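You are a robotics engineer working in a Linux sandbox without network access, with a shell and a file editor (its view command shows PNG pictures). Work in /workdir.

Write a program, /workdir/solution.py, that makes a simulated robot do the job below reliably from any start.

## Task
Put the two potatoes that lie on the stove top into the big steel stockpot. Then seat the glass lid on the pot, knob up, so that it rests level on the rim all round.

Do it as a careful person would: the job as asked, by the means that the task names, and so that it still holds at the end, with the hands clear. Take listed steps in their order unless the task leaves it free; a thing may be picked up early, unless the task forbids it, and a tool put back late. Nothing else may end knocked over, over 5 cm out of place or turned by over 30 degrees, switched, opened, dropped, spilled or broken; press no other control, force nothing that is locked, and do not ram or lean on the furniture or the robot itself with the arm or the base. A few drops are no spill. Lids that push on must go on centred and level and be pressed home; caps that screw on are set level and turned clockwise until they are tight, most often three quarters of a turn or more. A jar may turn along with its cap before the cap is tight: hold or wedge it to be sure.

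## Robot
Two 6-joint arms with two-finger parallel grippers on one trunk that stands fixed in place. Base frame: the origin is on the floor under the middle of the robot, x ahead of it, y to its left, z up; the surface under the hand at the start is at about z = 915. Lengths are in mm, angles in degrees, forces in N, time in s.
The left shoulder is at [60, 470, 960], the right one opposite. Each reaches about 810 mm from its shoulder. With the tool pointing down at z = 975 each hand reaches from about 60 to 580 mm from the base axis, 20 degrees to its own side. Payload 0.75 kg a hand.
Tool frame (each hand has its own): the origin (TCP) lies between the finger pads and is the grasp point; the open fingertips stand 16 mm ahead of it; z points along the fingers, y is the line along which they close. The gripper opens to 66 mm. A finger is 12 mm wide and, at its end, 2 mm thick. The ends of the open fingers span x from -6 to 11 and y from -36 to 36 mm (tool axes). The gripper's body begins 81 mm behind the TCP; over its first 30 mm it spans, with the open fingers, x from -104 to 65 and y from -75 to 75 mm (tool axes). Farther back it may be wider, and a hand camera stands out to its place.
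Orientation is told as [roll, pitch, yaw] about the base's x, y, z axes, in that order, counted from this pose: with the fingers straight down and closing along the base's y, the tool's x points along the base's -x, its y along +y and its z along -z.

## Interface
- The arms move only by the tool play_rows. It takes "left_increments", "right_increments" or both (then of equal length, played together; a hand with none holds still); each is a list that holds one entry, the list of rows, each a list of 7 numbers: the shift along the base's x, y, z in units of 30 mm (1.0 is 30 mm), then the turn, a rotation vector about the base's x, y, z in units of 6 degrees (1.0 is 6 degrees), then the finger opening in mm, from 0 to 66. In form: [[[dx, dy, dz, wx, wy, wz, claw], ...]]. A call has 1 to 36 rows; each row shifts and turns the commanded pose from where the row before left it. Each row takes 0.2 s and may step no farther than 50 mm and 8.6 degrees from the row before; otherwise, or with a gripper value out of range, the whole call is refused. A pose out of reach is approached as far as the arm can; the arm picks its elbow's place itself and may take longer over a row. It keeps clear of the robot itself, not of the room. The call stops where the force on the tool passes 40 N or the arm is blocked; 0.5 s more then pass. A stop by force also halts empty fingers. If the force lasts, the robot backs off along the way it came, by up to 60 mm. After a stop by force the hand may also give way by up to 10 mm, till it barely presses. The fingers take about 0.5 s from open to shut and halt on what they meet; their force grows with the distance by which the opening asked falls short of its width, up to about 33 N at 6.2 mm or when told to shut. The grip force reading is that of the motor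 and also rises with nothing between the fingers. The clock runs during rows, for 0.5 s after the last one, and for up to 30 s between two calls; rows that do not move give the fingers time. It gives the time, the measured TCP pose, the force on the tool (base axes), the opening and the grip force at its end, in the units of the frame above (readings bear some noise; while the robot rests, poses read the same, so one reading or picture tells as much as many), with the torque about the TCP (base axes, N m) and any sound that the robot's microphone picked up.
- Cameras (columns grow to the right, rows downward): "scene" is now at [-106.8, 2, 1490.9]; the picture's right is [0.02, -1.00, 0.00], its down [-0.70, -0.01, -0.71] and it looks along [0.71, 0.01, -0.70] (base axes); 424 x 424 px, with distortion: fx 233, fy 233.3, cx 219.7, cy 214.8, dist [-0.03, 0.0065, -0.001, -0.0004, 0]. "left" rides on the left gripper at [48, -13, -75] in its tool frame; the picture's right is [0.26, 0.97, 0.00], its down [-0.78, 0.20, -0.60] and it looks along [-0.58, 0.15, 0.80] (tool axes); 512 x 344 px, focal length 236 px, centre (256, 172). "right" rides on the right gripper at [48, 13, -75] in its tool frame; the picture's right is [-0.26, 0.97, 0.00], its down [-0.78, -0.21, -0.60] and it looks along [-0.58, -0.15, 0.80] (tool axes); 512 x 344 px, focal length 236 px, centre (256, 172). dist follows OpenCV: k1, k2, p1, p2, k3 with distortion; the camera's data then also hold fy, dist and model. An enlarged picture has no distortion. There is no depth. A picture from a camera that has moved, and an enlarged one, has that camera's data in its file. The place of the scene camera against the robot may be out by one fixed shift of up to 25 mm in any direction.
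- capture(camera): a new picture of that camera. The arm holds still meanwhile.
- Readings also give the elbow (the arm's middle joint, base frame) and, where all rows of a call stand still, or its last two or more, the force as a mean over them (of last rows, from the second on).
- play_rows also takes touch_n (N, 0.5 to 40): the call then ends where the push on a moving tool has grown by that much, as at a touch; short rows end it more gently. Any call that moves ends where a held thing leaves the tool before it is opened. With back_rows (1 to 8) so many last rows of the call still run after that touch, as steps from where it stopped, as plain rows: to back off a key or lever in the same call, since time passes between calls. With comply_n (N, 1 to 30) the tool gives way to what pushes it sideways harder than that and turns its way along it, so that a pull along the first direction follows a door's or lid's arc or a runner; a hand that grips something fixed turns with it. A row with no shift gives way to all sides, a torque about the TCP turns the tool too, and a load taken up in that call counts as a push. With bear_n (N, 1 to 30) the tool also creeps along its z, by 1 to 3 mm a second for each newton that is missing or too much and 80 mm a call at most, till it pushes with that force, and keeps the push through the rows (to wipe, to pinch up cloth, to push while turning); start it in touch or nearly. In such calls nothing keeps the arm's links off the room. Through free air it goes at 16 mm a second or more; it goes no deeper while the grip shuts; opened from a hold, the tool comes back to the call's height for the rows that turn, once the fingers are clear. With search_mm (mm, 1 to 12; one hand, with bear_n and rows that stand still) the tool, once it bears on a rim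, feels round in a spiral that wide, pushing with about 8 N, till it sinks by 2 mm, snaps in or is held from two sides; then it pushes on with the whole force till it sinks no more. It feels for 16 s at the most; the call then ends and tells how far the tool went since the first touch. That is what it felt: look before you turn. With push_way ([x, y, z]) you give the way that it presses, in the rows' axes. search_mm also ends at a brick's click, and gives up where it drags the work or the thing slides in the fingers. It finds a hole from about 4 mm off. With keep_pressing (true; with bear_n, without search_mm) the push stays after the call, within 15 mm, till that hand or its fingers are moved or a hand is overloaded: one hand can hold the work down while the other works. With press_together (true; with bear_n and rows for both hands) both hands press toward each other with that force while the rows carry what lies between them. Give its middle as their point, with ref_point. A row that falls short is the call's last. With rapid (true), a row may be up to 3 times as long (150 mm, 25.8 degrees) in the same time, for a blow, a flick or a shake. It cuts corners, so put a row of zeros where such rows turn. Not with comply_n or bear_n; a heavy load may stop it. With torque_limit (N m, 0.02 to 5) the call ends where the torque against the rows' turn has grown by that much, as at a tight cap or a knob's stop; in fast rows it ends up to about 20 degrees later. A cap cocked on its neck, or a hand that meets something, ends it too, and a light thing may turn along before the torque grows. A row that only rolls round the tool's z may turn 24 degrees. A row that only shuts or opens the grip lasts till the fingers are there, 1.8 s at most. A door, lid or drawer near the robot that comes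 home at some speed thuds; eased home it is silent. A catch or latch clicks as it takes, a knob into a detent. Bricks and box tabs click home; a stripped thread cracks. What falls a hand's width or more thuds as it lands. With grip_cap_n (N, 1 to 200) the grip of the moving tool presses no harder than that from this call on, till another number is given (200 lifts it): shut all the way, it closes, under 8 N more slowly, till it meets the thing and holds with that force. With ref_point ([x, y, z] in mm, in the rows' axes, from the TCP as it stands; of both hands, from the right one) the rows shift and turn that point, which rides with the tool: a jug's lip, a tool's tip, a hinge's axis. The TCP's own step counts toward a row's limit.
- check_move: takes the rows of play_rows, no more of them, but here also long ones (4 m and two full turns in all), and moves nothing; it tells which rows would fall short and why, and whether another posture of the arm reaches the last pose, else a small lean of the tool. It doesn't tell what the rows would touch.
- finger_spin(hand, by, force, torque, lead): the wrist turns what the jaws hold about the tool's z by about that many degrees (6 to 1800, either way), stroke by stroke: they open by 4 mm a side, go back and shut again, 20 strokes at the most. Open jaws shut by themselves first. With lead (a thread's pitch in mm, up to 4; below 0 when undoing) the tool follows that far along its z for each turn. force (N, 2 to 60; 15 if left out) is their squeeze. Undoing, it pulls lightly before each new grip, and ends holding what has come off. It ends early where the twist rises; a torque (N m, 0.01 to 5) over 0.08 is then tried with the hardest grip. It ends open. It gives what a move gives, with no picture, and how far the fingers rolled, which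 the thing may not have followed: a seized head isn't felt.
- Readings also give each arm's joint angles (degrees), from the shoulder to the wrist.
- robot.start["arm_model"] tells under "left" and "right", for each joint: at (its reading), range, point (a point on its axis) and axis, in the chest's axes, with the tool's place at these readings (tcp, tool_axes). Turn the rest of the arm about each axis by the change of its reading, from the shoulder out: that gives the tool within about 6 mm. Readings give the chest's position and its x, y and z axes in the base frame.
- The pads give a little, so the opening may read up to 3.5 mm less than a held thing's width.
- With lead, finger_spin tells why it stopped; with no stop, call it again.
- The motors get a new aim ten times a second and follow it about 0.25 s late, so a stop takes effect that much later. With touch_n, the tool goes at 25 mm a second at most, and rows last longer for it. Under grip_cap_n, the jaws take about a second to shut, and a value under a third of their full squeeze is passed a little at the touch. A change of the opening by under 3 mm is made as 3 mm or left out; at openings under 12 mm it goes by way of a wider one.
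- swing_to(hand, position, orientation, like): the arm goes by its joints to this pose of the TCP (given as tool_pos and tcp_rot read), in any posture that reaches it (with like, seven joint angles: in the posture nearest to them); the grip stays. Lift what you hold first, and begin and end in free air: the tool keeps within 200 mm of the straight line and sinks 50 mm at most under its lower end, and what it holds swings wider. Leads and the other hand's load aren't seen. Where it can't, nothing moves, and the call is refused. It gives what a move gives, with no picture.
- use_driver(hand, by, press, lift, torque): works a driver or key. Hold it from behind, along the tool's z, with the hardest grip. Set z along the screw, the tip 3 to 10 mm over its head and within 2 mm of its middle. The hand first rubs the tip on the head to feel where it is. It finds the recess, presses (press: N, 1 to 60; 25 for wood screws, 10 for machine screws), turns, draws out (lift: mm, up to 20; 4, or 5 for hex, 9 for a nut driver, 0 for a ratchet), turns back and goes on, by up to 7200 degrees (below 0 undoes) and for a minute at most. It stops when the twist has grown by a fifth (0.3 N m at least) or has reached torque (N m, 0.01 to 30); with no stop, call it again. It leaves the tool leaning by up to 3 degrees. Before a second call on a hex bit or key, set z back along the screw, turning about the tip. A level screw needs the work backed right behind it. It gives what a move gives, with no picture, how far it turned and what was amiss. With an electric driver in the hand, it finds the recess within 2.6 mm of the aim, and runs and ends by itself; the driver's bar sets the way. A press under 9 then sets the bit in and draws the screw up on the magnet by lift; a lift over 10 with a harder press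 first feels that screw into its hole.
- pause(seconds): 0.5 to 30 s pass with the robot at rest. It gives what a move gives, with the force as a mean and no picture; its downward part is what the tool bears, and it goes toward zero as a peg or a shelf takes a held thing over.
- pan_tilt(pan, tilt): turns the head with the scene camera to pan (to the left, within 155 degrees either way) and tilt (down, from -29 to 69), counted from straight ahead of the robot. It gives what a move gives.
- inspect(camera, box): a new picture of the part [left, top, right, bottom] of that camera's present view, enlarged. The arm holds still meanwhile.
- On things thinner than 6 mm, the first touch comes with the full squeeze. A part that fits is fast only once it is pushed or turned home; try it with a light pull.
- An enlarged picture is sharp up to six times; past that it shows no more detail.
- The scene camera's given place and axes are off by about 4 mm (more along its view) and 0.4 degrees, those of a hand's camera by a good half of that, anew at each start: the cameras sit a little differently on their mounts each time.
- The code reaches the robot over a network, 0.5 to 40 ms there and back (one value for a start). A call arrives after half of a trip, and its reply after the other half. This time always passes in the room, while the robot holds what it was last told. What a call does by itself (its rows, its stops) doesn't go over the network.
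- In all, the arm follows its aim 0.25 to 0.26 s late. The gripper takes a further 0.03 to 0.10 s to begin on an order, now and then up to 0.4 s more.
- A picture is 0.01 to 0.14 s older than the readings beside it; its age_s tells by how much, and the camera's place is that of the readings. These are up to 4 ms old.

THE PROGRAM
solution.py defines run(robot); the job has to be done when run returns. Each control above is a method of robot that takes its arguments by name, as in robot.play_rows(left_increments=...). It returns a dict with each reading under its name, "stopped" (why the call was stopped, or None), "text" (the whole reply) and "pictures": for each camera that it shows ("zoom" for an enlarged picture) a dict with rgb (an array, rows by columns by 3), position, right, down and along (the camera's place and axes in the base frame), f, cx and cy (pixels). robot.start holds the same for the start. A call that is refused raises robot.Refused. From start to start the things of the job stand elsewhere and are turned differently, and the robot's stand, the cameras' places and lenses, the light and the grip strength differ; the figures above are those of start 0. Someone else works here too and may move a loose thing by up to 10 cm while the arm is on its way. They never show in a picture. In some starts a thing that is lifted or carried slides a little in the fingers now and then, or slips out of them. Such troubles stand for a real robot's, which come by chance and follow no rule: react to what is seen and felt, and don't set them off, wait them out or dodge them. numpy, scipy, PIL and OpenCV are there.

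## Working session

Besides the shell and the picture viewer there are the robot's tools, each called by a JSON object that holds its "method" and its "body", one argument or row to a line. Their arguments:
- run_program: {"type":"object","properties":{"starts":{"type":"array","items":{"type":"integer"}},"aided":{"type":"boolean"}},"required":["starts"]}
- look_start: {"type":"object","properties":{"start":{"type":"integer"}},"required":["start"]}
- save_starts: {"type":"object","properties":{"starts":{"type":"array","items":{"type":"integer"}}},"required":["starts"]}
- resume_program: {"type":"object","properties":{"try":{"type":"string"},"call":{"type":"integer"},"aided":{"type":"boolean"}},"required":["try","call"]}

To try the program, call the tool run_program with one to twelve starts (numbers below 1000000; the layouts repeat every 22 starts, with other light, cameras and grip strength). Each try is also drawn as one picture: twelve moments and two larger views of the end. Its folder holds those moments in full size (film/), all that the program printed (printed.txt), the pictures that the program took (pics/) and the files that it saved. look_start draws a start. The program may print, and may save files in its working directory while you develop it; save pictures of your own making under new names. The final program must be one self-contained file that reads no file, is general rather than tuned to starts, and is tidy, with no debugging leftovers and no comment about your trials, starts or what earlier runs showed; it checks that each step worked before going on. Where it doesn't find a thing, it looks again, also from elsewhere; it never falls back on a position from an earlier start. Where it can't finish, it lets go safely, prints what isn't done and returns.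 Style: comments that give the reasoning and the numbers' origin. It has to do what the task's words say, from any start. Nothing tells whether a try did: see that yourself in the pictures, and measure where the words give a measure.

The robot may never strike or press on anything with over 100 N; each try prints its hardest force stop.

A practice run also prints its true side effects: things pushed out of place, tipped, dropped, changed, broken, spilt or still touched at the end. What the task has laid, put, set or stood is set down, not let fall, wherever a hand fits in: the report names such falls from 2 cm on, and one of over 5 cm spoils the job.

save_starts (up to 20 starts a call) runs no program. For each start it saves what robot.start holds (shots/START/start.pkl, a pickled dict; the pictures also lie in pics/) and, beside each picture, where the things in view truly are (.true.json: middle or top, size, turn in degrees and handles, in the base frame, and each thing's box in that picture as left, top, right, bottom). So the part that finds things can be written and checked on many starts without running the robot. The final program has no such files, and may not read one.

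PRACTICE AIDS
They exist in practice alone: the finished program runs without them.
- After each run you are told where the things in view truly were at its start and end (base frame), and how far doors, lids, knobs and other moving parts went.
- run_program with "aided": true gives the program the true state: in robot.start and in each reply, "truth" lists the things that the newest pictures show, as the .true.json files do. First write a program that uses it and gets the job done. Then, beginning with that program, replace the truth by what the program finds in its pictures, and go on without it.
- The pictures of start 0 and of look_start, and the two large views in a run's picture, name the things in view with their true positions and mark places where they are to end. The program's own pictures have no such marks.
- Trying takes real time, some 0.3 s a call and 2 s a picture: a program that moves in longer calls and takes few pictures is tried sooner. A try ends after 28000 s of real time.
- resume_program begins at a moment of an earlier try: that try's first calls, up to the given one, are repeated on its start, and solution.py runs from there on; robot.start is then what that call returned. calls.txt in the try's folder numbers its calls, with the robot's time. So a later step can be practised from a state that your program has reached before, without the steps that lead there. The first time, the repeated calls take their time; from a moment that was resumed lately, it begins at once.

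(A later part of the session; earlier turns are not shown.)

```bash
cd /workdir; cat src/a_geometry.py src/b_vision.py
```

```text
"""Put two potatoes into the stockpot and seat the glass lid on it.

The head camera finds the things and later judges the lid against the pot, since
both then lie in one picture and the camera's own error cancels. The hand cameras
guide each grasp, since they see the thing against the fingers and the arm's
error cancels. Lengths are in mm, angles in degrees, places in the base frame.
"""
from dataclasses import dataclass

import cv2
import numpy as np
from scipy import ndimage
from scipy.spatial.transform import Rotation

# ---------------------------------------------------------------- the things
TOP = 915.0                 # stove top
POT_R, POT_INNER_R = 105.0, 101.0
RIM = TOP + 125.0
POT_FLOOR = TOP + 4.0
HANDLE_R, HANDLE_Z, HANDLE_HALF = 145.0, TOP + 113.5, 42.0
LID_R = 109.0               # flat underneath: nothing centres it but the hand
KNOB_UP = 43.0              # middle of the knob's disc over the lid's underside
KNOB_R = 20.0
POTATO = np.array([42.0, 28.3, 25.5])       # half length, width and height
POTATO_Z = TOP + 24.0

# ----------------------------------------------------------------- the robot
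UP = np.array([0.0, 0.0, 1.0])
SHOULDER = {"left": np.array([60.0, 470.0, 960.0]), "right": np.array([60.0, -470.0, 960.0])}
UPPER_ARM, FOREARM, HAND = np.array([60.0, 0.0, 300.0]), 300.0, 200.0   # from the arm model
UPPER_LENGTH = np.linalg.norm(UPPER_ARM)
# The wrist stays 20 mm short of the straight arm's 606: beyond that, the joints'
# friction alone reads as nearly the 40 N at which the robot stops.
EASY_REACH, REACH, FULL_REACH = 550.0, 586.0, 597.0
TOOL_DOWN = np.diag([-1.0, 1.0, -1.0])
HAND_TO_TOOL = np.array([[0.0, 0.0, 1.0], [0.0, 1.0, 0.0], [-1.0, 0.0, 0.0]])
OPEN, SHUT = 66.0, 0.0


def unit(v):
    return v / np.linalg.norm(v, axis=-1, keepdims=True)


def heading(degrees):
    a = np.radians(degrees)
    return np.stack([np.cos(a), np.sin(a), np.zeros_like(a)], axis=-1)


def turn(rotvec):
    return Rotation.from_rotvec(rotvec, degrees=True).as_matrix()


def flat_distance(a, b):
    return float(np.hypot(a[0] - b[0], a[1] - b[1]))


# A pose is [x, y, z, out, side, roll]: the TCP, then the tool's lean from straight
# down (outward and sideways) and its roll, all counted from the upright plane through
# shoulder and TCP. Blending such poses never winds the wrist the long way round.
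def azimuth(hand, point):
    d = np.asarray(point)[..., :2] - SHOULDER[hand][:2]
    return np.degrees(np.arctan2(d[..., 1], d[..., 0]))


def tool_axes(hand, pose):
    """The tool's axes as columns, for one pose or many."""
    pose = np.asarray(pose, float)
    lean = np.stack([pose[..., 4], -pose[..., 3], 0 * pose[..., 3]], axis=-1)
    return (turn(azimuth(hand, pose)[..., None] * UP) @ turn(lean)
            @ turn(pose[..., 5:6] * UP) @ TOOL_DOWN)


def pose_of(hand, point, axes):
    own = turn(-azimuth(hand, point) * UP) @ axes @ TOOL_DOWN
    pivot = np.cross(UP, own[:, 2])
    sine = np.linalg.norm(pivot)
    lean = pivot * np.degrees(np.arctan2(sine, own[2, 2])) / max(sine, 1e-9)
    rest = turn(-lean) @ own
    return np.r_[point, -lean[1], lean[0], np.degrees(np.arctan2(rest[1, 0], rest[0, 0]))]


def shifted(hand, pose, shift):
    """The pose moved without turning the tool."""
    return pose_of(hand, pose[:3] + shift, tool_axes(hand, pose))


def wrist_of(hand, poses):
    return np.asarray(poses)[..., :3] - HAND * tool_axes(hand, poses)[..., 2]


def span_of(hand, poses):
    return np.linalg.norm(wrist_of(hand, poses) - SHOULDER[hand], axis=-1)


def euler(order, *angles):
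    return Rotation.from_euler(order, np.stack(angles, axis=-1), degrees=True).as_matrix()


def joints_of(hand, poses):
    """Waist, shoulder, elbow, forearm roll, wrist bend and tool spin for the poses,
    elbow up, with the signs of the right arm's readings."""
    wrist, span = wrist_of(hand, poses), span_of(hand, poses)
    rise = np.arcsin((wrist[..., 2] - SHOULDER[hand][2]) / span)

    def corner(side, opposite):
        return np.arccos(np.clip((side ** 2 + span ** 2 - opposite ** 2) / (2 * side * span), -1, 1))

    waist = azimuth(hand, wrist)
    shoulder = np.degrees(np.arctan2(UPPER_ARM[2], UPPER_ARM[0]) - rise - corner(UPPER_LENGTH, FOREARM))
    dip = np.degrees(corner(FOREARM, UPPER_LENGTH) - rise)
    rest = np.swapaxes(euler("ZY", waist, dip), -1, -2) @ tool_axes(hand, poses) @ HAND_TO_TOOL.T
    # Of the wrist's two solutions, the one with the forearm rolled by under 90 degrees.
    sign = np.where(rest[..., 2, 0] > 0, -1.0, 1.0)
    roll = np.arctan2(sign * rest[..., 1, 0], -sign * rest[..., 2, 0])
    bend = sign * np.arccos(np.clip(rest[..., 0, 0], -1, 1))
    spin = np.arctan2(sign * rest[..., 0, 1], sign * rest[..., 0, 2])
    return np.stack([waist, shoulder, 90 + dip - shoulder, *np.degrees([roll, bend, spin])], axis=-1)


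def tool_at(hand, joints):
    """The TCP and the tool's axes at these joint angles."""
    waist, shoulder, elbow, roll, bend, spin = np.moveaxis(joints, -1, 0)
    forearm = euler("ZY", waist, shoulder + elbow - 90)
    axes = forearm @ euler("XYX", roll, bend, spin) @ HAND_TO_TOOL
    point = SHOULDER[hand] + euler("ZY", waist, shoulder) @ UPPER_ARM + FOREARM * forearm[..., 0]
    return point + HAND * axes[..., 2], axes


def strain(hand, poses, reach=REACH):
    """0 for poses that the arm takes at ease, else how far (mm or degrees) they are
    beyond that. A nearly straight wrist is avoided, as the forearm would spin there."""
    joints = joints_of(hand, poses)
    bend, spin = joints[..., 4], joints[..., 5]
    return np.maximum.reduce([span_of(hand, poses) - reach, 7 - bend, bend - 120,
                              np.abs(spin) - 155, 0 * bend])


def hull_points(hand):
    """Points on the open gripper's outside in tool axes, taken from its outline in
    pictures and from the spans given for it."""
    points = []

    def slab(xs, ys, zs):
        points.extend((x, y, z) for x in xs for y in ys for z in zs)

    for z, low, high, y in ((16, -6, 11, 36), (0, -11, 15, 42), (-20, -19, 21, 51),
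                            (-33, -24, 25, 57), (-47, -29, 29, 62), (-62, -25, 25, 62)):
        slab((low, high), (-y, y), (z,))                            # fingers
    slab((-22, 22), (-75, -38, 0, 38, 75), (-79, -91, -102))        # rail
    side = 1 if hand == "right" else -1
    slab((55,), (4 * side, 29 * side), (-73, -97))                  # hand camera
    slab((65,), (4 * side, 29 * side), (-85,))
    for x, z in ((-103, -96), (-114, -120), (-65, -112), (-76, -141)):
        slab((x,), (-22, 22), (z,))                                 # bracket opposite
    for z, r in ((-120, 30), (-145, 42), (-175, 36), (-200, 36), (-230, 30)):
        points.extend(r * heading(np.arange(0.0, 360, 45)) + z * UP)    # wrist
    return np.array(points, float)


HULL = {hand: hull_points(hand) for hand in SHOULDER}


def placed(hand, poses, points):
    """Points given in tool axes, for each of the poses, in the base frame."""
    poses = np.asarray(poses, float)
    return poses[..., None, :3] + points @ np.swapaxes(tool_axes(hand, poses), -1, -2)


# -------------------------------------------------------------------- vision
# Steel and glass mirror the black stove, so pot, lid and knob are told by their
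# outlines: an outline is (points, tangents) round the thing's own origin.
def ramp(value, low, high):
    return np.clip((value - low) / (high - low), 0, 1)


def blurred(image, sigma):
    return cv2.GaussianBlur(image, (0, 0), sigma)


class View:
    """An undistorted picture with its camera. shift corrects the camera's place."""

    def __init__(self, picture, shift=0.0):
        self.rgb = picture["rgb"].astype(np.float32)
        self.eye = np.array(picture["position"]) + shift
        self.axes = np.column_stack([picture[name] for name in ("right", "down", "along")])
        self.f = picture["f"]
        self.middle = np.array([picture["cx"], picture["cy"]]) - 0.5
        self.edge_fields = {}

    def project(self, points):
        d = (points - self.eye) @ self.axes
        return self.middle + self.f * d[..., :2] / np.maximum(d[..., 2:], 1)

    def shows(self, points):
        pixels = self.project(points)
        return ((pixels >= 0) & (pixels < self.rgb.shape[1::-1])).all(axis=-1)

    def grain(self, point):
        """Millimetres a pixel at that point."""
        return float((point - self.eye) @ self.axes[:, 2]) / self.f

    def on_level(self, pixels, z):
        rays = np.concatenate([(pixels - self.middle) / self.f, np.ones_like(pixels[..., :1])], -1) @ self.axes.T
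        return self.eye + rays * (z - self.eye[2]) / np.minimum(rays[..., 2:], -1e-3)

    @staticmethod
    def sample(image, pixels):
        rows = pixels.astype(np.float32).reshape(-1, *pixels.shape[-2:])
        values = [cv2.remap(image, rows[first:first + 30000], None, cv2.INTER_LINEAR)
                  for first in range(0, len(rows), 30000)]
        return np.concatenate(values).reshape(pixels.shape[:-1] + image.shape[2:])

    def edges(self, blur):
        """The gradient's direction as a doubled angle, so that light-to-dark and
        dark-to-light agree, scaled so that faint and glaring edges count alike."""
        if not self.edge_fields:
            smooth = blurred(np.sqrt(self.rgb + 8), 0.7)
            gx, gy = cv2.Sobel(smooth, -1, 1, 0), cv2.Sobel(smooth, -1, 0, 1)
            xx, yy, xy = (gx * gx).sum(axis=2), (gy * gy).sum(axis=2), (gx * gy).sum(axis=2)
            energy = xx + yy
            scale = 0.5 * (energy + blurred(energy, 2.0)) + 2 * np.percentile(energy, 30) + 0.15
            self.edge_fields[0] = np.dstack([xx - yy, 2 * xy]) / scale[..., None]
        if blur not in self.edge_fields:
            self.edge_fields[blur] = blurred(self.edge_fields[0], blur)
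        return self.edge_fields[blur]

    def support(self, points, tangents, blur):
        """Per point, about 1 on an edge along its tangent, 0 on plain ground, below 0
        on an edge across it."""
        pixels = self.project(points)
        u, v = np.moveaxis(self.project(points + tangents) - pixels, -1, 0)
        field = self.sample(self.edges(blur), pixels)
        return (field[..., 0] * (v * v - u * u) - field[..., 1] * 2 * u * v) / (u * u + v * v + 1e-9)

    def tan(self):
        """1 where the picture has a potato's colour. With the greys balanced, its hue
        is 30 to 33 degrees (up to 55 in glare), that of the wooden counter 14 to 21."""
        rgb = blurred(self.rgb, 0.7)
        high, low = rgb.max(axis=2), rgb.min(axis=2)
        grey = rgb[(high < 250) & (low > 40) & (low > 0.72 * high)]
        cast = grey.mean(axis=0) / grey.mean() if len(grey) > 500 else 1
        hue, colour, light = np.moveaxis(cv2.cvtColor(rgb / cast / 255, cv2.COLOR_RGB2HSV), -1, 0)
        tan = ramp(hue, 22, 27) * ramp(hue, 68, 58) * ramp(colour, 0.22, 0.38)
        # Mirror images in the stove and the pot have under half the potato's brightness.
        lit = light[(tan > 0.9) & (light > 0.2)]
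        tan *= ramp(light / (np.percentile(lit, 80) if len(lit) > 20 else 1), 0.25, 0.5)
        return np.maximum(tan, ndimage.binary_fill_holes(tan > 0.5))    # highlights are white


def lattice(*axes):
    return np.stack(np.meshgrid(*axes, indexing="ij"), axis=-1).reshape(-1, len(axes))


def peaks(places, scores, apart, count):
    """Indices of the best-scoring places, no two closer than apart."""
    scores, found = scores.copy(), []
    while len(found) < count and np.isfinite(scores.max()):
        found.append(int(np.argmax(scores)))
        scores[np.linalg.norm(places - places[found[-1]], axis=-1) < apart] = -np.inf
    return found


def climb(score, start, steps, halvings):
    """Pattern search: go to the best neighbour; halve the steps when none is better.
    steps holds one row for each way in which the parameters may change."""
    moves = lattice(*[(0, -1, 1)] * len(steps)) @ np.array(steps, float)
    for _ in range(halvings):
        for _ in range(8):
            scores = score(start + moves)
            best = int(np.argmax(scores))
            start = start + moves[best]
            if best == 0:
                break
        moves = moves / 2
    return start, float(scores[best])


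def ring(radius, z, count=90):
    ways = heading(np.arange(count) * 360.0 / count)
    return radius * ways + z * UP, np.cross(UP, ways)


def joined(*outlines):
    return tuple(np.concatenate(parts) for parts in zip(*outlines))


def turned_solid(profile):
    return np.concatenate([ring(radius, z, 48)[0] for radius, z in profile])


def contour(solids, eye, spacing):
    """The joint outline, seen from eye, of convex solids given by points on them."""
    ahead = unit(-eye)
    across = unit(np.cross(ahead, UP + [1e-3, 0, 0]))
    basis = np.column_stack([across, np.cross(ahead, across)]) * np.linalg.norm(eye)

    def flat(points):
        return ((points - eye) @ basis / ((points - eye) @ ahead)[:, None]).astype(np.float32)

    loops = [solid[cv2.convexHull(flat(solid), returnPoints=False)[:, 0]] for solid in solids]
    outlines = []
    for loop in loops:
        closed = np.vstack([loop, loop[:1]])
        run = np.r_[0, np.cumsum(np.linalg.norm(np.diff(flat(closed), axis=0), axis=1))]
        marks = np.arange(0, run[-1], spacing)[:, None] + [0, -0.5, 0.5]
        points, behind, before = np.stack([np.interp(marks.T, run, c, period=run[-1]) for c in closed.T], -1)
        free = np.ones(len(points), bool)
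        for other in loops:
            if other is not loop:
                free &= [cv2.pointPolygonTest(flat(other), p.tolist(), False) < 0 for p in flat(points)]
        outlines.append((points[free], (before - behind)[free]))
    return joined(*outlines)


# Radii and heights at which the edges show in enlarged pictures.
KNOB = [turned_solid([(7.3, -10), (20.3, -4), (19.6, 4), (18.6, 6), (16.3, 7)]),
        turned_solid([(7.3, -26), (7.3, -10)])]
POT_RIM = joined(ring(104.6, -0.5, 60), ring(101.9, -0.5, 60))
POT_BODY = [turned_solid([(103.7, 0), (103.7, TOP - RIM)])]
LID_EDGE = ring(109.3, 4.8)


def knob_outline(eye, spacing=2.0):
    return contour(KNOB, eye, spacing)


def band_outline(eye):
    """The lid's steel band, round the middle of its underside. With all three edges that
    show of it, it isn't confused with the pot's rim just below."""
    points, tangents = ring(109.3, 0.0)
    facing = points @ unit(eye * [1, 1, 0]) > 40
    return joined(LID_EDGE, ring(105.2, 4.8, 60), (points[facing], tangents[facing]))


def lid_outline(eye):
    points, tangents = knob_outline(eye - KNOB_UP * UP, 4.0)
    return joined(band_outline(eye), (points + KNOB_UP * UP, tangents))


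def body_outline(eye, yaw):
    """What a lid leaves in sight of the pot, round the middle of its rim: the sides, the
    foot, and both edges of the handles' 8 mm tube."""
    r, half = 136.3, 34.5
    line = [(x, side * half, 1, 0) for x in np.linspace(108, r - 14, 4) for side in (-1, 1)]
    line += [(r, y, 0, 1) for y in np.arange(-21, 22, 6)]
    line = np.vstack([line, -np.array(line)])
    axes = turn(yaw * UP)[:, :2].T
    tube, ways = line[:, :2] @ axes + (HANDLE_Z - RIM) * UP, line[:, 2:] @ axes
    aside = 4 * unit(np.cross(ways, tube - eye))
    points, tangents = contour(POT_BODY, eye, 7.0)
    low = points[:, 2] < -25
    return joined((tube + aside, ways), (tube - aside, ways), (points[low], tangents[low]))


def snapped(view, outline, centre):
    """The outline as it truly shows in this light: each point moved across it onto the
    clearest edge within 6 mm, and left out where there is none."""
    points, tangents = outline
    offsets = np.arange(-6, 6.1, 0.5)[:, None]
    tries = points + offsets[..., None] * unit(np.cross(tangents, centre + points - view.eye))
    support = view.support(centre + tries, tangents, 0.8) - 0.03 * np.abs(offsets)
    clear = support.max(axis=0) > 0.4
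    return tries[support.argmax(axis=0), np.arange(len(points))][clear], tangents[clear]


def rating(view, outline, blur):
    """Mean support of the outline as a function of its poses [x, y, z, tilt about x, y]."""
    points, tangents = outline

    def score(poses):
        if poses.shape[1] == 3:
            return view.support(poses[:, None] + points, tangents, blur).mean(axis=1)
        tilts = np.swapaxes(turn(np.pad(poses[:, 3:], ((0, 0), (0, 1)))), 1, 2)
        return view.support(poses[:, None, :3] + points @ tilts, tangents @ tilts, blur).mean(axis=1)

    return score


def fit_level(view, outline, guess, within):
    """The place near guess, and at its height, where the outline fits best, and how well."""
    step = 3 * view.grain(guess)
    offsets = np.arange(-(within // step), within // step + 1) * step
    places = guess + lattice(offsets, offsets, [0.0])
    starts = places[peaks(places, rating(view, outline, 2.0)(places), 3 * step, 3)]
    return max((climb(rating(view, outline, 0.8), start, step / 2 * np.eye(3)[:2], 4) for start in starts),
               key=lambda fit: fit[1])


def sight_steps(view, point, size):
    """Steps across and along the line of sight that each move the outline of a thing of
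    that radius by about a pixel."""
    ray = unit(point - view.eye)
    across = unit(np.cross(ray, view.axes[:, 1]))
    return view.grain(point) * np.array([across, np.cross(ray, across), ray * np.linalg.norm(point - view.eye) / size])


def sighted_places(view, outline, size, guess, within, deep):
    """Rough fits of an outline within so many mm across the line of sight and so deep
    along it. The distance comes from the thing's size."""
    steps = 3 * sight_steps(view, guess, size)
    counts = np.ceil(np.array([within, within, deep]) / np.linalg.norm(steps, axis=1))
    places = guess + lattice(*[np.arange(-count, count + 1) for count in counts]) @ steps
    return places[peaks(places, rating(view, outline, 2.0)(places), 6, 4)]


def pot_outline(eye, yaw):
    return joined(POT_RIM, body_outline(eye, yaw))


def fit_pot(view, guess):
    """The pot, with its rim at whatever height its size tells, and how well the rim fits."""
    fits = [climb(rating(view, POT_RIM, 0.8), start, 1.5 * sight_steps(view, start, POT_R), 4)
            for start in sighted_places(view, ring(103.3, -0.5, 45), POT_R, guess, 40, 40)]
    centre, score = max(fits, key=lambda fit: fit[1])
    yaws = np.arange(0.0, 180, 1.5)
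    handles = [rating(view, body_outline(view.eye - centre, yaw), 1.2)(centre[None]) for yaw in yaws]
    yaw = yaws[np.argmax(handles)]
    centre, _ = climb(rating(view, pot_outline(view.eye - centre, yaw), 0.8), centre,
                      sight_steps(view, centre, POT_R), 3)
    return Pot(centre, yaw), score


def fit_lid(view, guess, within):
    """The middle of the underside of a lid that lies level at the height of guess, or
    None. The knob must show too: the burner rings and the rim are as large as the lid."""
    lid, _ = fit_level(view, lid_outline(view.eye - guess), guess, within)
    top = lid + KNOB_UP * UP
    _, knob = fit_level(view, knob_outline(view.eye - top), top, 3)
    _, edge = fit_level(view, LID_EDGE, lid, 3)
    return lid if edge > 0.5 and knob > 0.25 and edge + knob > 1.15 else None


def fit_knob(view, guess, within):
    """The middle of the knob's disc in a hand picture, and how well it fits. The tilt is
    left free, since the hand truly leans some degrees otherwise than it reads."""
    fits = []
    for start in sighted_places(view, knob_outline(view.eye - guess, 3.0), KNOB_R, guess, within, 0.7 * within):
        pose = np.r_[start, 0, 0]
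        for blur in (1.5, 0.8):
            steps = np.zeros((5, 5))
            steps[:3, :3], steps[3:, 3:] = sight_steps(view, pose[:3], KNOB_R), 2 * np.eye(2)
            fit = rating(view, knob_outline(turn([-pose[3], -pose[4], 0]) @ (view.eye - pose[:3])), blur)
            pose, score = climb(lambda p: fit(p) - 0.0005 * (p[:, 3:] ** 2).sum(axis=1), pose, blur * steps, 2)
        fits.append((pose[:3], score))
    return max(fits, key=lambda fit: fit[1])


def stove_places(z, step):
    """Places all over the stove, wherever the robot's stand may be against it."""
    return lattice(np.arange(250.0, 800, step), np.arange(-520.0, 480, step), [z])


def likely_places(view, outline, z, count):
    """Where on the stove, at that height, the outline fits best."""
    places = stove_places(z, 6.0)
    places = places[view.shows(places)]
    points, tangents = outline
    score = rating(view, (points[::2], tangents[::2]), 1.0)
    scores = np.concatenate([score(part) for part in np.array_split(places, 8)])
    fits = [climb(rating(view, outline, 0.8), start, 3 * np.eye(3)[:2], 2)
            for start in places[peaks(places, scores, 30, 2 * count)]]
    return [place for place, _ in sorted(fits, key=lambda fit: -fit[1])[:count]]


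def potato_rating(view, tan):
    """As a function of poses [x, y, z, yaw]: 1 where an ellipsoid's outline has potato
    colour all inside and none outside, 0 on plain ground of any colour."""
    sizes = np.array([0.35, 0.7, 0.85, 0.95, 1.05, 1.15, 1.3])
    weights = np.array([0.1, 0.12, 0.14, 0.14, -0.2, -0.18, -0.12])
    circle = heading(np.arange(0.0, 360, 15))
    signed = (2 * tan - 1).astype(np.float32)

    def score(poses):
        axes = turn(poses[:, 3:] * UP)
        eye = np.einsum("mij,mi->mj", axes, view.eye - poses[:, :3]) / POTATO     # as if a unit ball
        across = unit(np.cross(eye, UP + [1e-3, 0, 0]))
        frame = np.stack([across, unit(np.cross(eye, across))], axis=1)
        frame /= np.sqrt(np.maximum(1 - 1 / (eye * eye).sum(axis=1), 0.1))[:, None, None]
        rim = circle[:, :2] @ (frame * POTATO) @ np.swapaxes(axes, 1, 2)
        pixels = view.project(poses[:, None, None, :3] + sizes[:, None, None] * rim[:, None])
        return view.sample(signed, pixels).mean(axis=2) @ weights

    return score


def potatoes_in(view, places, least, close=False):
    """The potatoes seen at or next to these places that score at least so much, best
    first. From close by, their size tells their height too."""
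    tan = view.tan()
    score = potato_rating(view, blurred(tan, 0.8))
    places = places[view.sample(blurred(tan, 1.5), view.project(places)[None])[0] > 0.6]
    if not len(places):
        return []
    yaws = np.arange(0.0, 180, 45)
    scores = np.array([score(np.c_[places, np.full(len(places), yaw)]) for yaw in yaws])
    fits = []
    for i in peaks(places, scores.max(axis=0), 35, 6):
        steps = [[4, 0, 0, 0], [0, 4, 0, 0], [0, 0, 0, 12]]
        if close:
            steps.append([*(4 * unit(places[i] - view.eye)), 0])
        fits.append(climb(lambda poses: score(poses) - 0.0002 * (poses[:, 2] - places[i, 2]) ** 2,
                          np.r_[places[i], yaws[scores[:, i].argmax()]], steps, 4))
    found = []
    for pose, value in sorted(fits, key=lambda fit: -fit[1]):
        if value > least and all(flat_distance(pose, other.centre) > 42 for other in found):
            found.append(Potato(pose[:3], pose[3], value))
    return found


def disc(centre, radius, step):
    offsets = np.arange(-radius, radius + 1, step)
    places = lattice(offsets, offsets, [0.0])
    return centre + places[np.linalg.norm(places, axis=1) <= radius]
```

```bash
cd /workdir; cat src/c_plan.py src/d_motion.py
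```

```text
# ------------------------------------------------------------------ planning
@dataclass
class Pot:
    centre: np.ndarray      # of the rim
    yaw: float              # of the line through both handles


@dataclass
class Potato:
    centre: np.ndarray
    yaw: float              # of the long axis
    score: float = 1.0      # how well its picture fitted

    @classmethod
    def lying(cls, skin):
        """The potato with this skin, once it has settled on the pot's floor."""
        middle = skin.mean(axis=0)[:2]
        x, y = np.linalg.svd(skin[:, :2] - middle)[2][0]
        return cls(np.r_[middle, POT_FLOOR + POTATO[2]], np.degrees(np.arctan2(y, x)))

    def axes(self):
        return turn(self.yaw * UP)

    def skin(self):
        """Points on its surface, from its centre."""
        ways = np.array([w for w in np.ndindex(3, 3, 3) if w != (1, 1, 1)]) - 1.0
        return (unit(ways) * POTATO) @ self.axes().T


def box_gap(*beyond):
    """Distance from a box, given by how far a point lies beyond each pair of its faces."""
    beyond = np.array(beyond)
    return np.linalg.norm(np.maximum(beyond, 0), axis=0) + np.minimum(beyond.max(axis=0), 0)


def pot_gap(points, pot, hollow):
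    d = (points - pot.centre) @ turn(pot.yaw * UP)
    r = np.hypot(d[..., 0], d[..., 1])
    if hollow:              # all round the opening counts as solid, the handles with it
        return box_gap(POT_INNER_R - r, d[..., 2])
    handles = box_gap(np.abs(d[..., 0]) - HANDLE_R, np.abs(d[..., 1]) - HANDLE_HALF,
                      np.abs(points[..., 2] - HANDLE_Z) - 8)
    return np.minimum(box_gap(r - POT_R, d[..., 2]), handles)


def potato_gap(points, potato):
    d = (points - potato.centre) @ potato.axes()
    size = np.linalg.norm(d / POTATO, axis=-1) + 1e-9
    return np.linalg.norm(d, axis=-1) * (1 - 1 / size)


def arm_points(hand, poses):
    """The gripper's hull and the underside of the forearm (30 mm thick from its axis)."""
    wrist, joints = wrist_of(hand, poses), joints_of(hand, poses)
    forearm = euler("ZY", joints[..., 0], joints[..., 1] + joints[..., 2] - 90)[..., 0]
    along = np.arange(40.0, 201, 40)[:, None]
    under = wrist[..., None, :] - along * forearm[..., None, :] - 30 * UP
    return np.concatenate([placed(hand, poses, HULL[hand]), under], axis=-2)


def crowding(gap, wanted):
    """Cost of a gap: nothing from the wanted one on, rising ever faster below it."""
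    return np.maximum(wanted - gap, 0) ** 2 / wanted


CARRY_Z = RIM + 70.0        # TCP height at which a held potato clears the rim by over 25 mm
LID_LIFT = 30.0             # of the carried lid over the rim; the arm may sag by 15 mm
STABLE = 80.0               # the lid lies firm on the rim while its middle is 20 mm inside it
KNOB_AHEAD = 85.0           # from there the knob is in view, and out of the fingers' way


def plan_pick(hand, potato, pot, others):
    """The grasp across the potato's width with most room round it: (pose over it, grasp
    pose), or None. The tool leans as far as reach and the neighbours ask."""
    grasps, overs, effort = [], [], []
    stove = potato.centre[2] - (POTATO_Z - TOP)
    for flip in (0, 180):
        for pitch in range(-50, 51, 5):
            for bank in range(-20, 21, 5):
                axes = (turn((potato.yaw + flip) * UP) @ turn([bank, 0, 0])
                        @ turn([0, pitch, 0]) @ TOOL_DOWN)
                # The pads reach about 12 mm past the potato's middle, unless that
                # would bring a fingertip within 8 mm of the stove.
                point = potato.centre - 4 * axes[:, 2]
                lowest = point[2] + (HULL[hand][:12] @ axes[2]).min()
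                point = point + max(0.0, stove + 8 - lowest) * UP
                grasp = pose_of(hand, point, axes)
                for slant in (1.0, 0.5):
                    way = UP + slant * (axes[:, 2] / axes[2, 2] - UP)
                    grasps.append(grasp)
                    overs.append(pose_of(hand, point + way * (CARRY_Z - point[2]), axes))
                    effort.append(0.004 * pitch ** 2 + 0.03 * bank ** 2
                                  + 0.0003 * grasp[5] ** 2 + (slant < 1))
    grasps, overs = np.array(grasps), np.array(overs)
    paths = grasps[:, None] + np.linspace(0, 1, 8)[:, None] * (overs - grasps)[:, None]
    flat = paths.reshape(-1, 6)
    points = arm_points(hand, flat)
    gap = pot_gap(points, pot, hollow=False).min(axis=-1)
    for other in others:    # a potato only rolls when brushed, so it may come closer
        gap = np.minimum(gap, potato_gap(points, other).min(axis=-1) + 12)
    gap = gap.reshape(len(paths), -1).min(axis=1)
    beyond = strain(hand, flat).reshape(len(paths), -1).max(axis=1)
    beyond[np.abs(overs[:, 5] - grasps[:, 5]) > 90] = 99
    best = np.argmin(np.array(effort) + 1.5 * crowding(gap, 35) + 30 * beyond)
    if beyond[best] > 3 or gap[best] < 3:
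        return None
    return overs[best], grasps[best]


def plan_drop(hand, load, pot, inside, first):
    """The way into the pot: (pose over the rim, pose that lays the potato down), or None.
    load: the held potato's skin in tool axes. inside: potatoes that lie there already.
    The first potato goes to one side, to leave room for the second."""
    steps = np.linspace(0, 1, 9)[:, None]
    out = heading(azimuth(hand, pot.centre))
    across = np.cross(UP, out)

    def build(v):
        low = np.column_stack([pot.centre + v[:, :1] * out + v[:, 1:2] * across, v[:, 2:5]])
        sole = (load @ np.swapaxes(tool_axes(hand, low), -1, -2))[..., 2].min(axis=-1)
        low[:, 2] = POT_FLOOR - sole + np.abs(v[:, 5])
        high = low.copy()
        high[:, :2] += (v[:, 6:7] * out + v[:, 7:8] * across)[:, :2]
        high[:, 2] = RIM + 25 - sole
        high[:, 3] += v[:, 8]
        return high, low

    def judge(v):
        high, low = build(v)
        flat = (low[:, None] + steps * (high - low)[:, None]).reshape(-1, 6)
        body, held = arm_points(hand, flat), placed(hand, flat, load)
        # Once under the rim, the potato can only brush the wall, so it needs less room.
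        spare = np.tile(np.interp(steps[:, 0], [0, 0.5], [18, 8]), len(v))
        gap = np.minimum(pot_gap(body, pot, True).min(axis=-1), pot_gap(held, pot, True).min(axis=-1) + spare)
        gap = gap.reshape(len(v), -1).min(axis=1)
        beyond = strain(hand, flat, FULL_REACH).reshape(len(v), -1).max(axis=1)
        stretch = np.maximum(span_of(hand, flat) - REACH, 0).reshape(len(v), -1).max(axis=1)
        end = placed(hand, low, np.vstack([load, HULL[hand][:20]]))
        # How far the potato's middle sinks once it is let go: kept well under 2 cm.
        fall = end[:, :len(load), 2].mean(axis=1) - POT_FLOOR - POTATO[2]
        cost = (3 * crowding(gap, 22) + 30 * beyond + 0.8 * stretch + 0.15 * fall + 2 * np.maximum(fall - 13, 0)
                + 0.001 * v[:, 2] ** 2 + 0.002 * v[:, 3] ** 2 + 0.0003 * v[:, 4] ** 2
                + 0.0005 * (v[:, 6] ** 2 + v[:, 7] ** 2) + 0.002 * v[:, 8] ** 2
                + crowding(end[:, len(load):, 2].min(axis=1) - POT_FLOOR, 6))
        for potato in inside:
            cost += 0.6 * crowding(potato_gap(end, potato).min(axis=1), 15)
            cost += crowding(np.linalg.norm(end[:, :len(load), :2].mean(axis=1) - potato.centre[:2], axis=1), 78)
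        if first:
            cost += 0.9 * crowding(np.abs(v[:, 1]), 60)
        return cost, gap, beyond

    # Cross-entropy search: draw many ways, then draw again round the best of them.
    rng = np.random.default_rng(0)
    results = []
    for side in (-35.0, 0.0, 35.0):
        mean = np.array([15, side, 20, side / 3, 0, 4, 0, 0, 0])
        spread = np.array([30, 20, 15, 10, 40, 4, 25, 15, 8.0])
        for _ in range(18):
            draws = mean + spread * rng.standard_normal((120, 9))
            draws[0] = mean
            elite = draws[np.argsort(judge(draws)[0])[:16]]
            mean, spread = elite.mean(axis=0), 0.4 * spread + 0.65 * elite.std(axis=0)
        results.append(elite[0])
    results = np.array(results)
    cost, gap, beyond = judge(results)
    best = np.argmin(cost)
    if beyond[best] > 3 or gap[best] < 0:
        return None
    high, low = build(results)
    return high[best], low[best]


def grip_poses(place, lean, rises=(0.0,)):
    """Poses that hold the knob of a lid whose underside is so far above the place."""
    return np.array([np.r_[place + (KNOB_UP + rise) * UP, lean, 0, 0] for rise in rises])


def backed_off(hand, pose, distance):
    return shifted(hand, pose, -distance * tool_axes(hand, pose)[:, 2])


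def lid_goal(hand, lean, pot):
    """The place nearest to the middle of the rim to which this hand can bring the lid.
    The hand farther from the pot stretches no more than it must: the other can finish."""
    shorts = np.arange(0.0, 300, 2)
    places = pot.centre - shorts[:, None] * heading(azimuth(hand, pot.centre))
    poses = np.array([grip_poses(place, lean, [LID_LIFT])[0] for place in places])
    nearer = hand == min(SHOULDER, key=lambda name: flat_distance(SHOULDER[name], pot.centre))
    reach = np.where(nearer | (shorts >= STABLE - 8), REACH + 4, REACH - 12)
    return places[np.argmax(strain(hand, poses, reach) <= 0)]


def plan_lid(hand, lid, pot):
    """How to take the lid to bring it nearest to its seat: (cost, lean), or None. The
    more the tool leans outward, the farther it reaches; the lid then keeps that lean.
    Beyond 60 degrees the hand camera would come down on the glass."""
    options = []
    for lean in np.arange(24.0, 61, 2):
        way = grip_poses(lid, lean, np.linspace(0, max(RIM + LID_LIFT - lid[2], 0), 4))
        way = np.vstack([way, backed_off(hand, way[0], KNOB_AHEAD)])
        if strain(hand, way).max() > 0 or pot_gap(arm_points(hand, way), pot, False).min() < 8:
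            continue
        goal = lid_goal(hand, lean, pot)
        stretch = max(span_of(hand, grip_poses(goal, lean))[0] - EASY_REACH, 0)
        options.append((flat_distance(goal, pot.centre) + 0.3 * stretch + 0.02 * lean, lean))
    return min(options, default=None)


def free_spot(near, radius, pot, suits):
    """The place on the stove nearest to near that suits and leaves a thing of that
    radius clear of the pot, or None. The ranges hold for any stand of the robot."""
    places = lattice(np.arange(370.0, 640, 20), np.arange(-280.0, 200, 20), [TOP])
    places = places[pot_gap(places + (HANDLE_Z - TOP) * UP, pot, False) > radius + 20]
    places = places[np.argsort(np.linalg.norm(places - near, axis=1))]
    return next((place for place in places if suits(place)), None)


# -------------------------------------------------------------------- motion
PARK = {"left": np.array([250.0, 430.0, 1170.0, 0, 0, 0]),
        "right": np.array([250.0, -400.0, 1170.0, 0, 0, 0])}


def friction_lead(hand, points):
    """By how much each joint's command must lead for it to slide, [toward smaller,
    toward larger] angles, as measured in free air. The shoulder's friction grows with
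    the weight it lifts, so with the hand's distance: 3 degrees, or 35 mm, at full reach."""
    radius = np.linalg.norm(points[..., :2] - SHOULDER[hand][:2], axis=-1)
    lead = np.tile([[-0.1, 0.0, -0.9, 0.0, -0.2, 0.0], [0.1, 0.0, 0.2, 0.0, 0.3, 0.0]], (len(points), 1, 1))
    lead[:, 0, 1] = -0.005 * np.maximum(radius - 120, 0)
    return lead


class Slipped(Exception):
    """The held thing has left the fingers."""


class Arm:
    """One arm. Its joints stick until their command leads them by a degree or so, so
    each is told its wanted angle plus that lead, which is learnt anew at every move."""

    def __init__(self, robot, hand):
        self.robot, self.hand = robot, hand
        self.reading = robot.start
        self.claw = OPEN
        self.held = None        # the opening at which it gripped what it holds
        self.aim_at(self.pose)

    def aim_at(self, pose):
        """Take note of a command that was set by other means than rows."""
        self.aim = joints_of(self.hand, pose)
        self.learnt = np.zeros((2, 6))

    @property
    def point(self):
        return np.array(self.reading[f"{self.hand}_tool_pos"])

    @property
    def axes(self):
        return euler("xyz", *self.reading[f"{self.hand}_tcp_rot"]) @ TOOL_DOWN

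    @property
    def pose(self):
        return pose_of(self.hand, self.point, self.axes)

    @property
    def joints(self):
        angles = np.delete(self.reading[f"{self.hand}_joint angles"], 2)
        return angles * ([-1, 1, 1, -1, 1, -1] if self.hand == "left" else 1)

    @property
    def opening(self):
        return self.reading[f"{self.hand}_opening"]

    def look(self):
        return View(self.robot.capture(camera=self.hand)["pictures"][self.hand])

    def swing_aside(self):
        """Swing out of the head camera's way. The command is then known exactly."""
        pose = PARK[self.hand]
        angles = Rotation.from_matrix(tool_axes(self.hand, pose) @ TOOL_DOWN).as_euler("xyz", degrees=True)
        self.reading = self.robot.swing_to(hand=self.hand, position=pose[:3].tolist(),
                                           orientation=angles.tolist(),
                                           like=self.reading[f"{self.hand}_joint angles"])
        self.aim_at(self.pose if self.reading["stopped"] else pose)

    def play(self, aims):
        """Command these joint angles, one set a row. False if the robot stopped."""
        points, axes = tool_at(self.hand, np.vstack([self.aim, aims]))
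        turns = Rotation.from_matrix(axes[1:] @ np.swapaxes(axes[:-1], 1, 2)).as_rotvec(degrees=True)
        rows = []
        for shift, twist in zip(np.diff(points, axis=0), turns):
            parts = int(max(np.linalg.norm(shift) / 45, np.linalg.norm(twist) / 8)) + 1
            rows += [[*(shift / 30 / parts).tolist(), *(twist / 6 / parts).tolist(), self.claw]] * parts
        for first in range(0, len(rows), 36):
            self.reading = self.robot.play_rows(**{f"{self.hand}_increments": [rows[first:first + 36]]})
            if self.reading["stopped"]:
                break
        if self.reading["stopped"]:
            self.aim_at(self.pose)
        else:
            self.aim = aims[-1]
        if self.held is not None and self.opening < self.held / 3:
            self.held = None
            raise Slipped
        return not self.reading["stopped"]

    def move(self, pose, step=22.0):
        """Go to the pose once, setting off and arriving gently. step: mean mm a row."""
        start, before = self.pose, self.joints
        change = pose - start
        swing = abs(azimuth(self.hand, pose) - azimuth(self.hand, start)) + np.linalg.norm(change[3:])
        count = int(np.ceil(max(np.linalg.norm(change[:3]) / step, swing / 4.0, 1)))
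        ease = (1 - np.cos(np.pi * np.arange(1, count + 1) / count)) / 2
        path = start + ease[:, None] * change
        wanted, friction = joints_of(self.hand, path), friction_lead(self.hand, path[:, :3])

        each = np.arange(6)
        aim, at, way = self.aim.copy(), before.copy(), np.full(6, -1)
        aims = []
        for angles, lead in zip(wanted, friction):
            going = np.abs(angles - at) > 0.09      # less is within the readings' grain
            way[going] = (angles > at)[going]
            at[going] = angles[going]
            aim = np.where(going, angles + (lead + self.learnt)[way, each], aim)
            aims.append(aim)
        if not self.play(np.array(aims)):
            return False

        # A joint that is still stuck gets a little more than it misses.
        asked = way >= 0
        stuck = np.abs(self.joints - before) < 0.12
        learnt = self.aim - self.joints - friction[-1, way, each] + 0.1 * stuck * (2 * way - 1)
        self.learnt[way[asked], each[asked]] = np.clip(learnt, -3, 3)[asked]
        return True

    def reach(self, pose, within=2.0, step=22.0, tries=6):
        """Move until the TCP reads within so many mm of the pose; False if it doesn't."""
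        for _ in range(tries):
            if self.move(pose, step) and np.linalg.norm(pose[:3] - self.point) <= within:
                return True
        return False

    def lower(self, pose, within=3.0, step=10.0):
        """Go down to within so many mm of the pose. True if something holds the hand up;
        the joints are then told the middle of their friction, so that they stop pressing."""
        learnt = self.learnt.copy()
        for _ in range(6):
            height, finished = self.point[2], self.move(pose, step)
            if self.point[2] - pose[2] < within:
                return False
            if finished and height - self.point[2] < 1.5:
                break
        self.learnt = learnt
        lead = friction_lead(self.hand, self.point[None])[0] + learnt
        self.play((self.joints + lead.mean(axis=0))[None])
        return True

    def grip(self, least, most):
        """Shut the fingers. True if they hold something of a width in that range."""
        self.claw = SHUT
        self.play(np.array([self.aim] * 3))
        if least <= self.opening <= most:
            self.held = self.opening
        return self.held is not None

    def release(self):
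        self.claw, self.held = OPEN, None
        self.play(np.array([self.aim] * 2))

    def park(self):
        """Rise clear of the things, then go out of the head camera's way."""
        pose = self.pose
        if pose[2] < CARRY_Z + 10:
            pose[2] = CARRY_Z + 20
            while strain(self.hand, pose) > 0 and span_of(self.hand, pose) > REACH:
                pose[:3] -= 5 * heading(azimuth(self.hand, pose))
            self.reach(pose, 15)
        self.reach(PARK[self.hand], 25, step=30)
```

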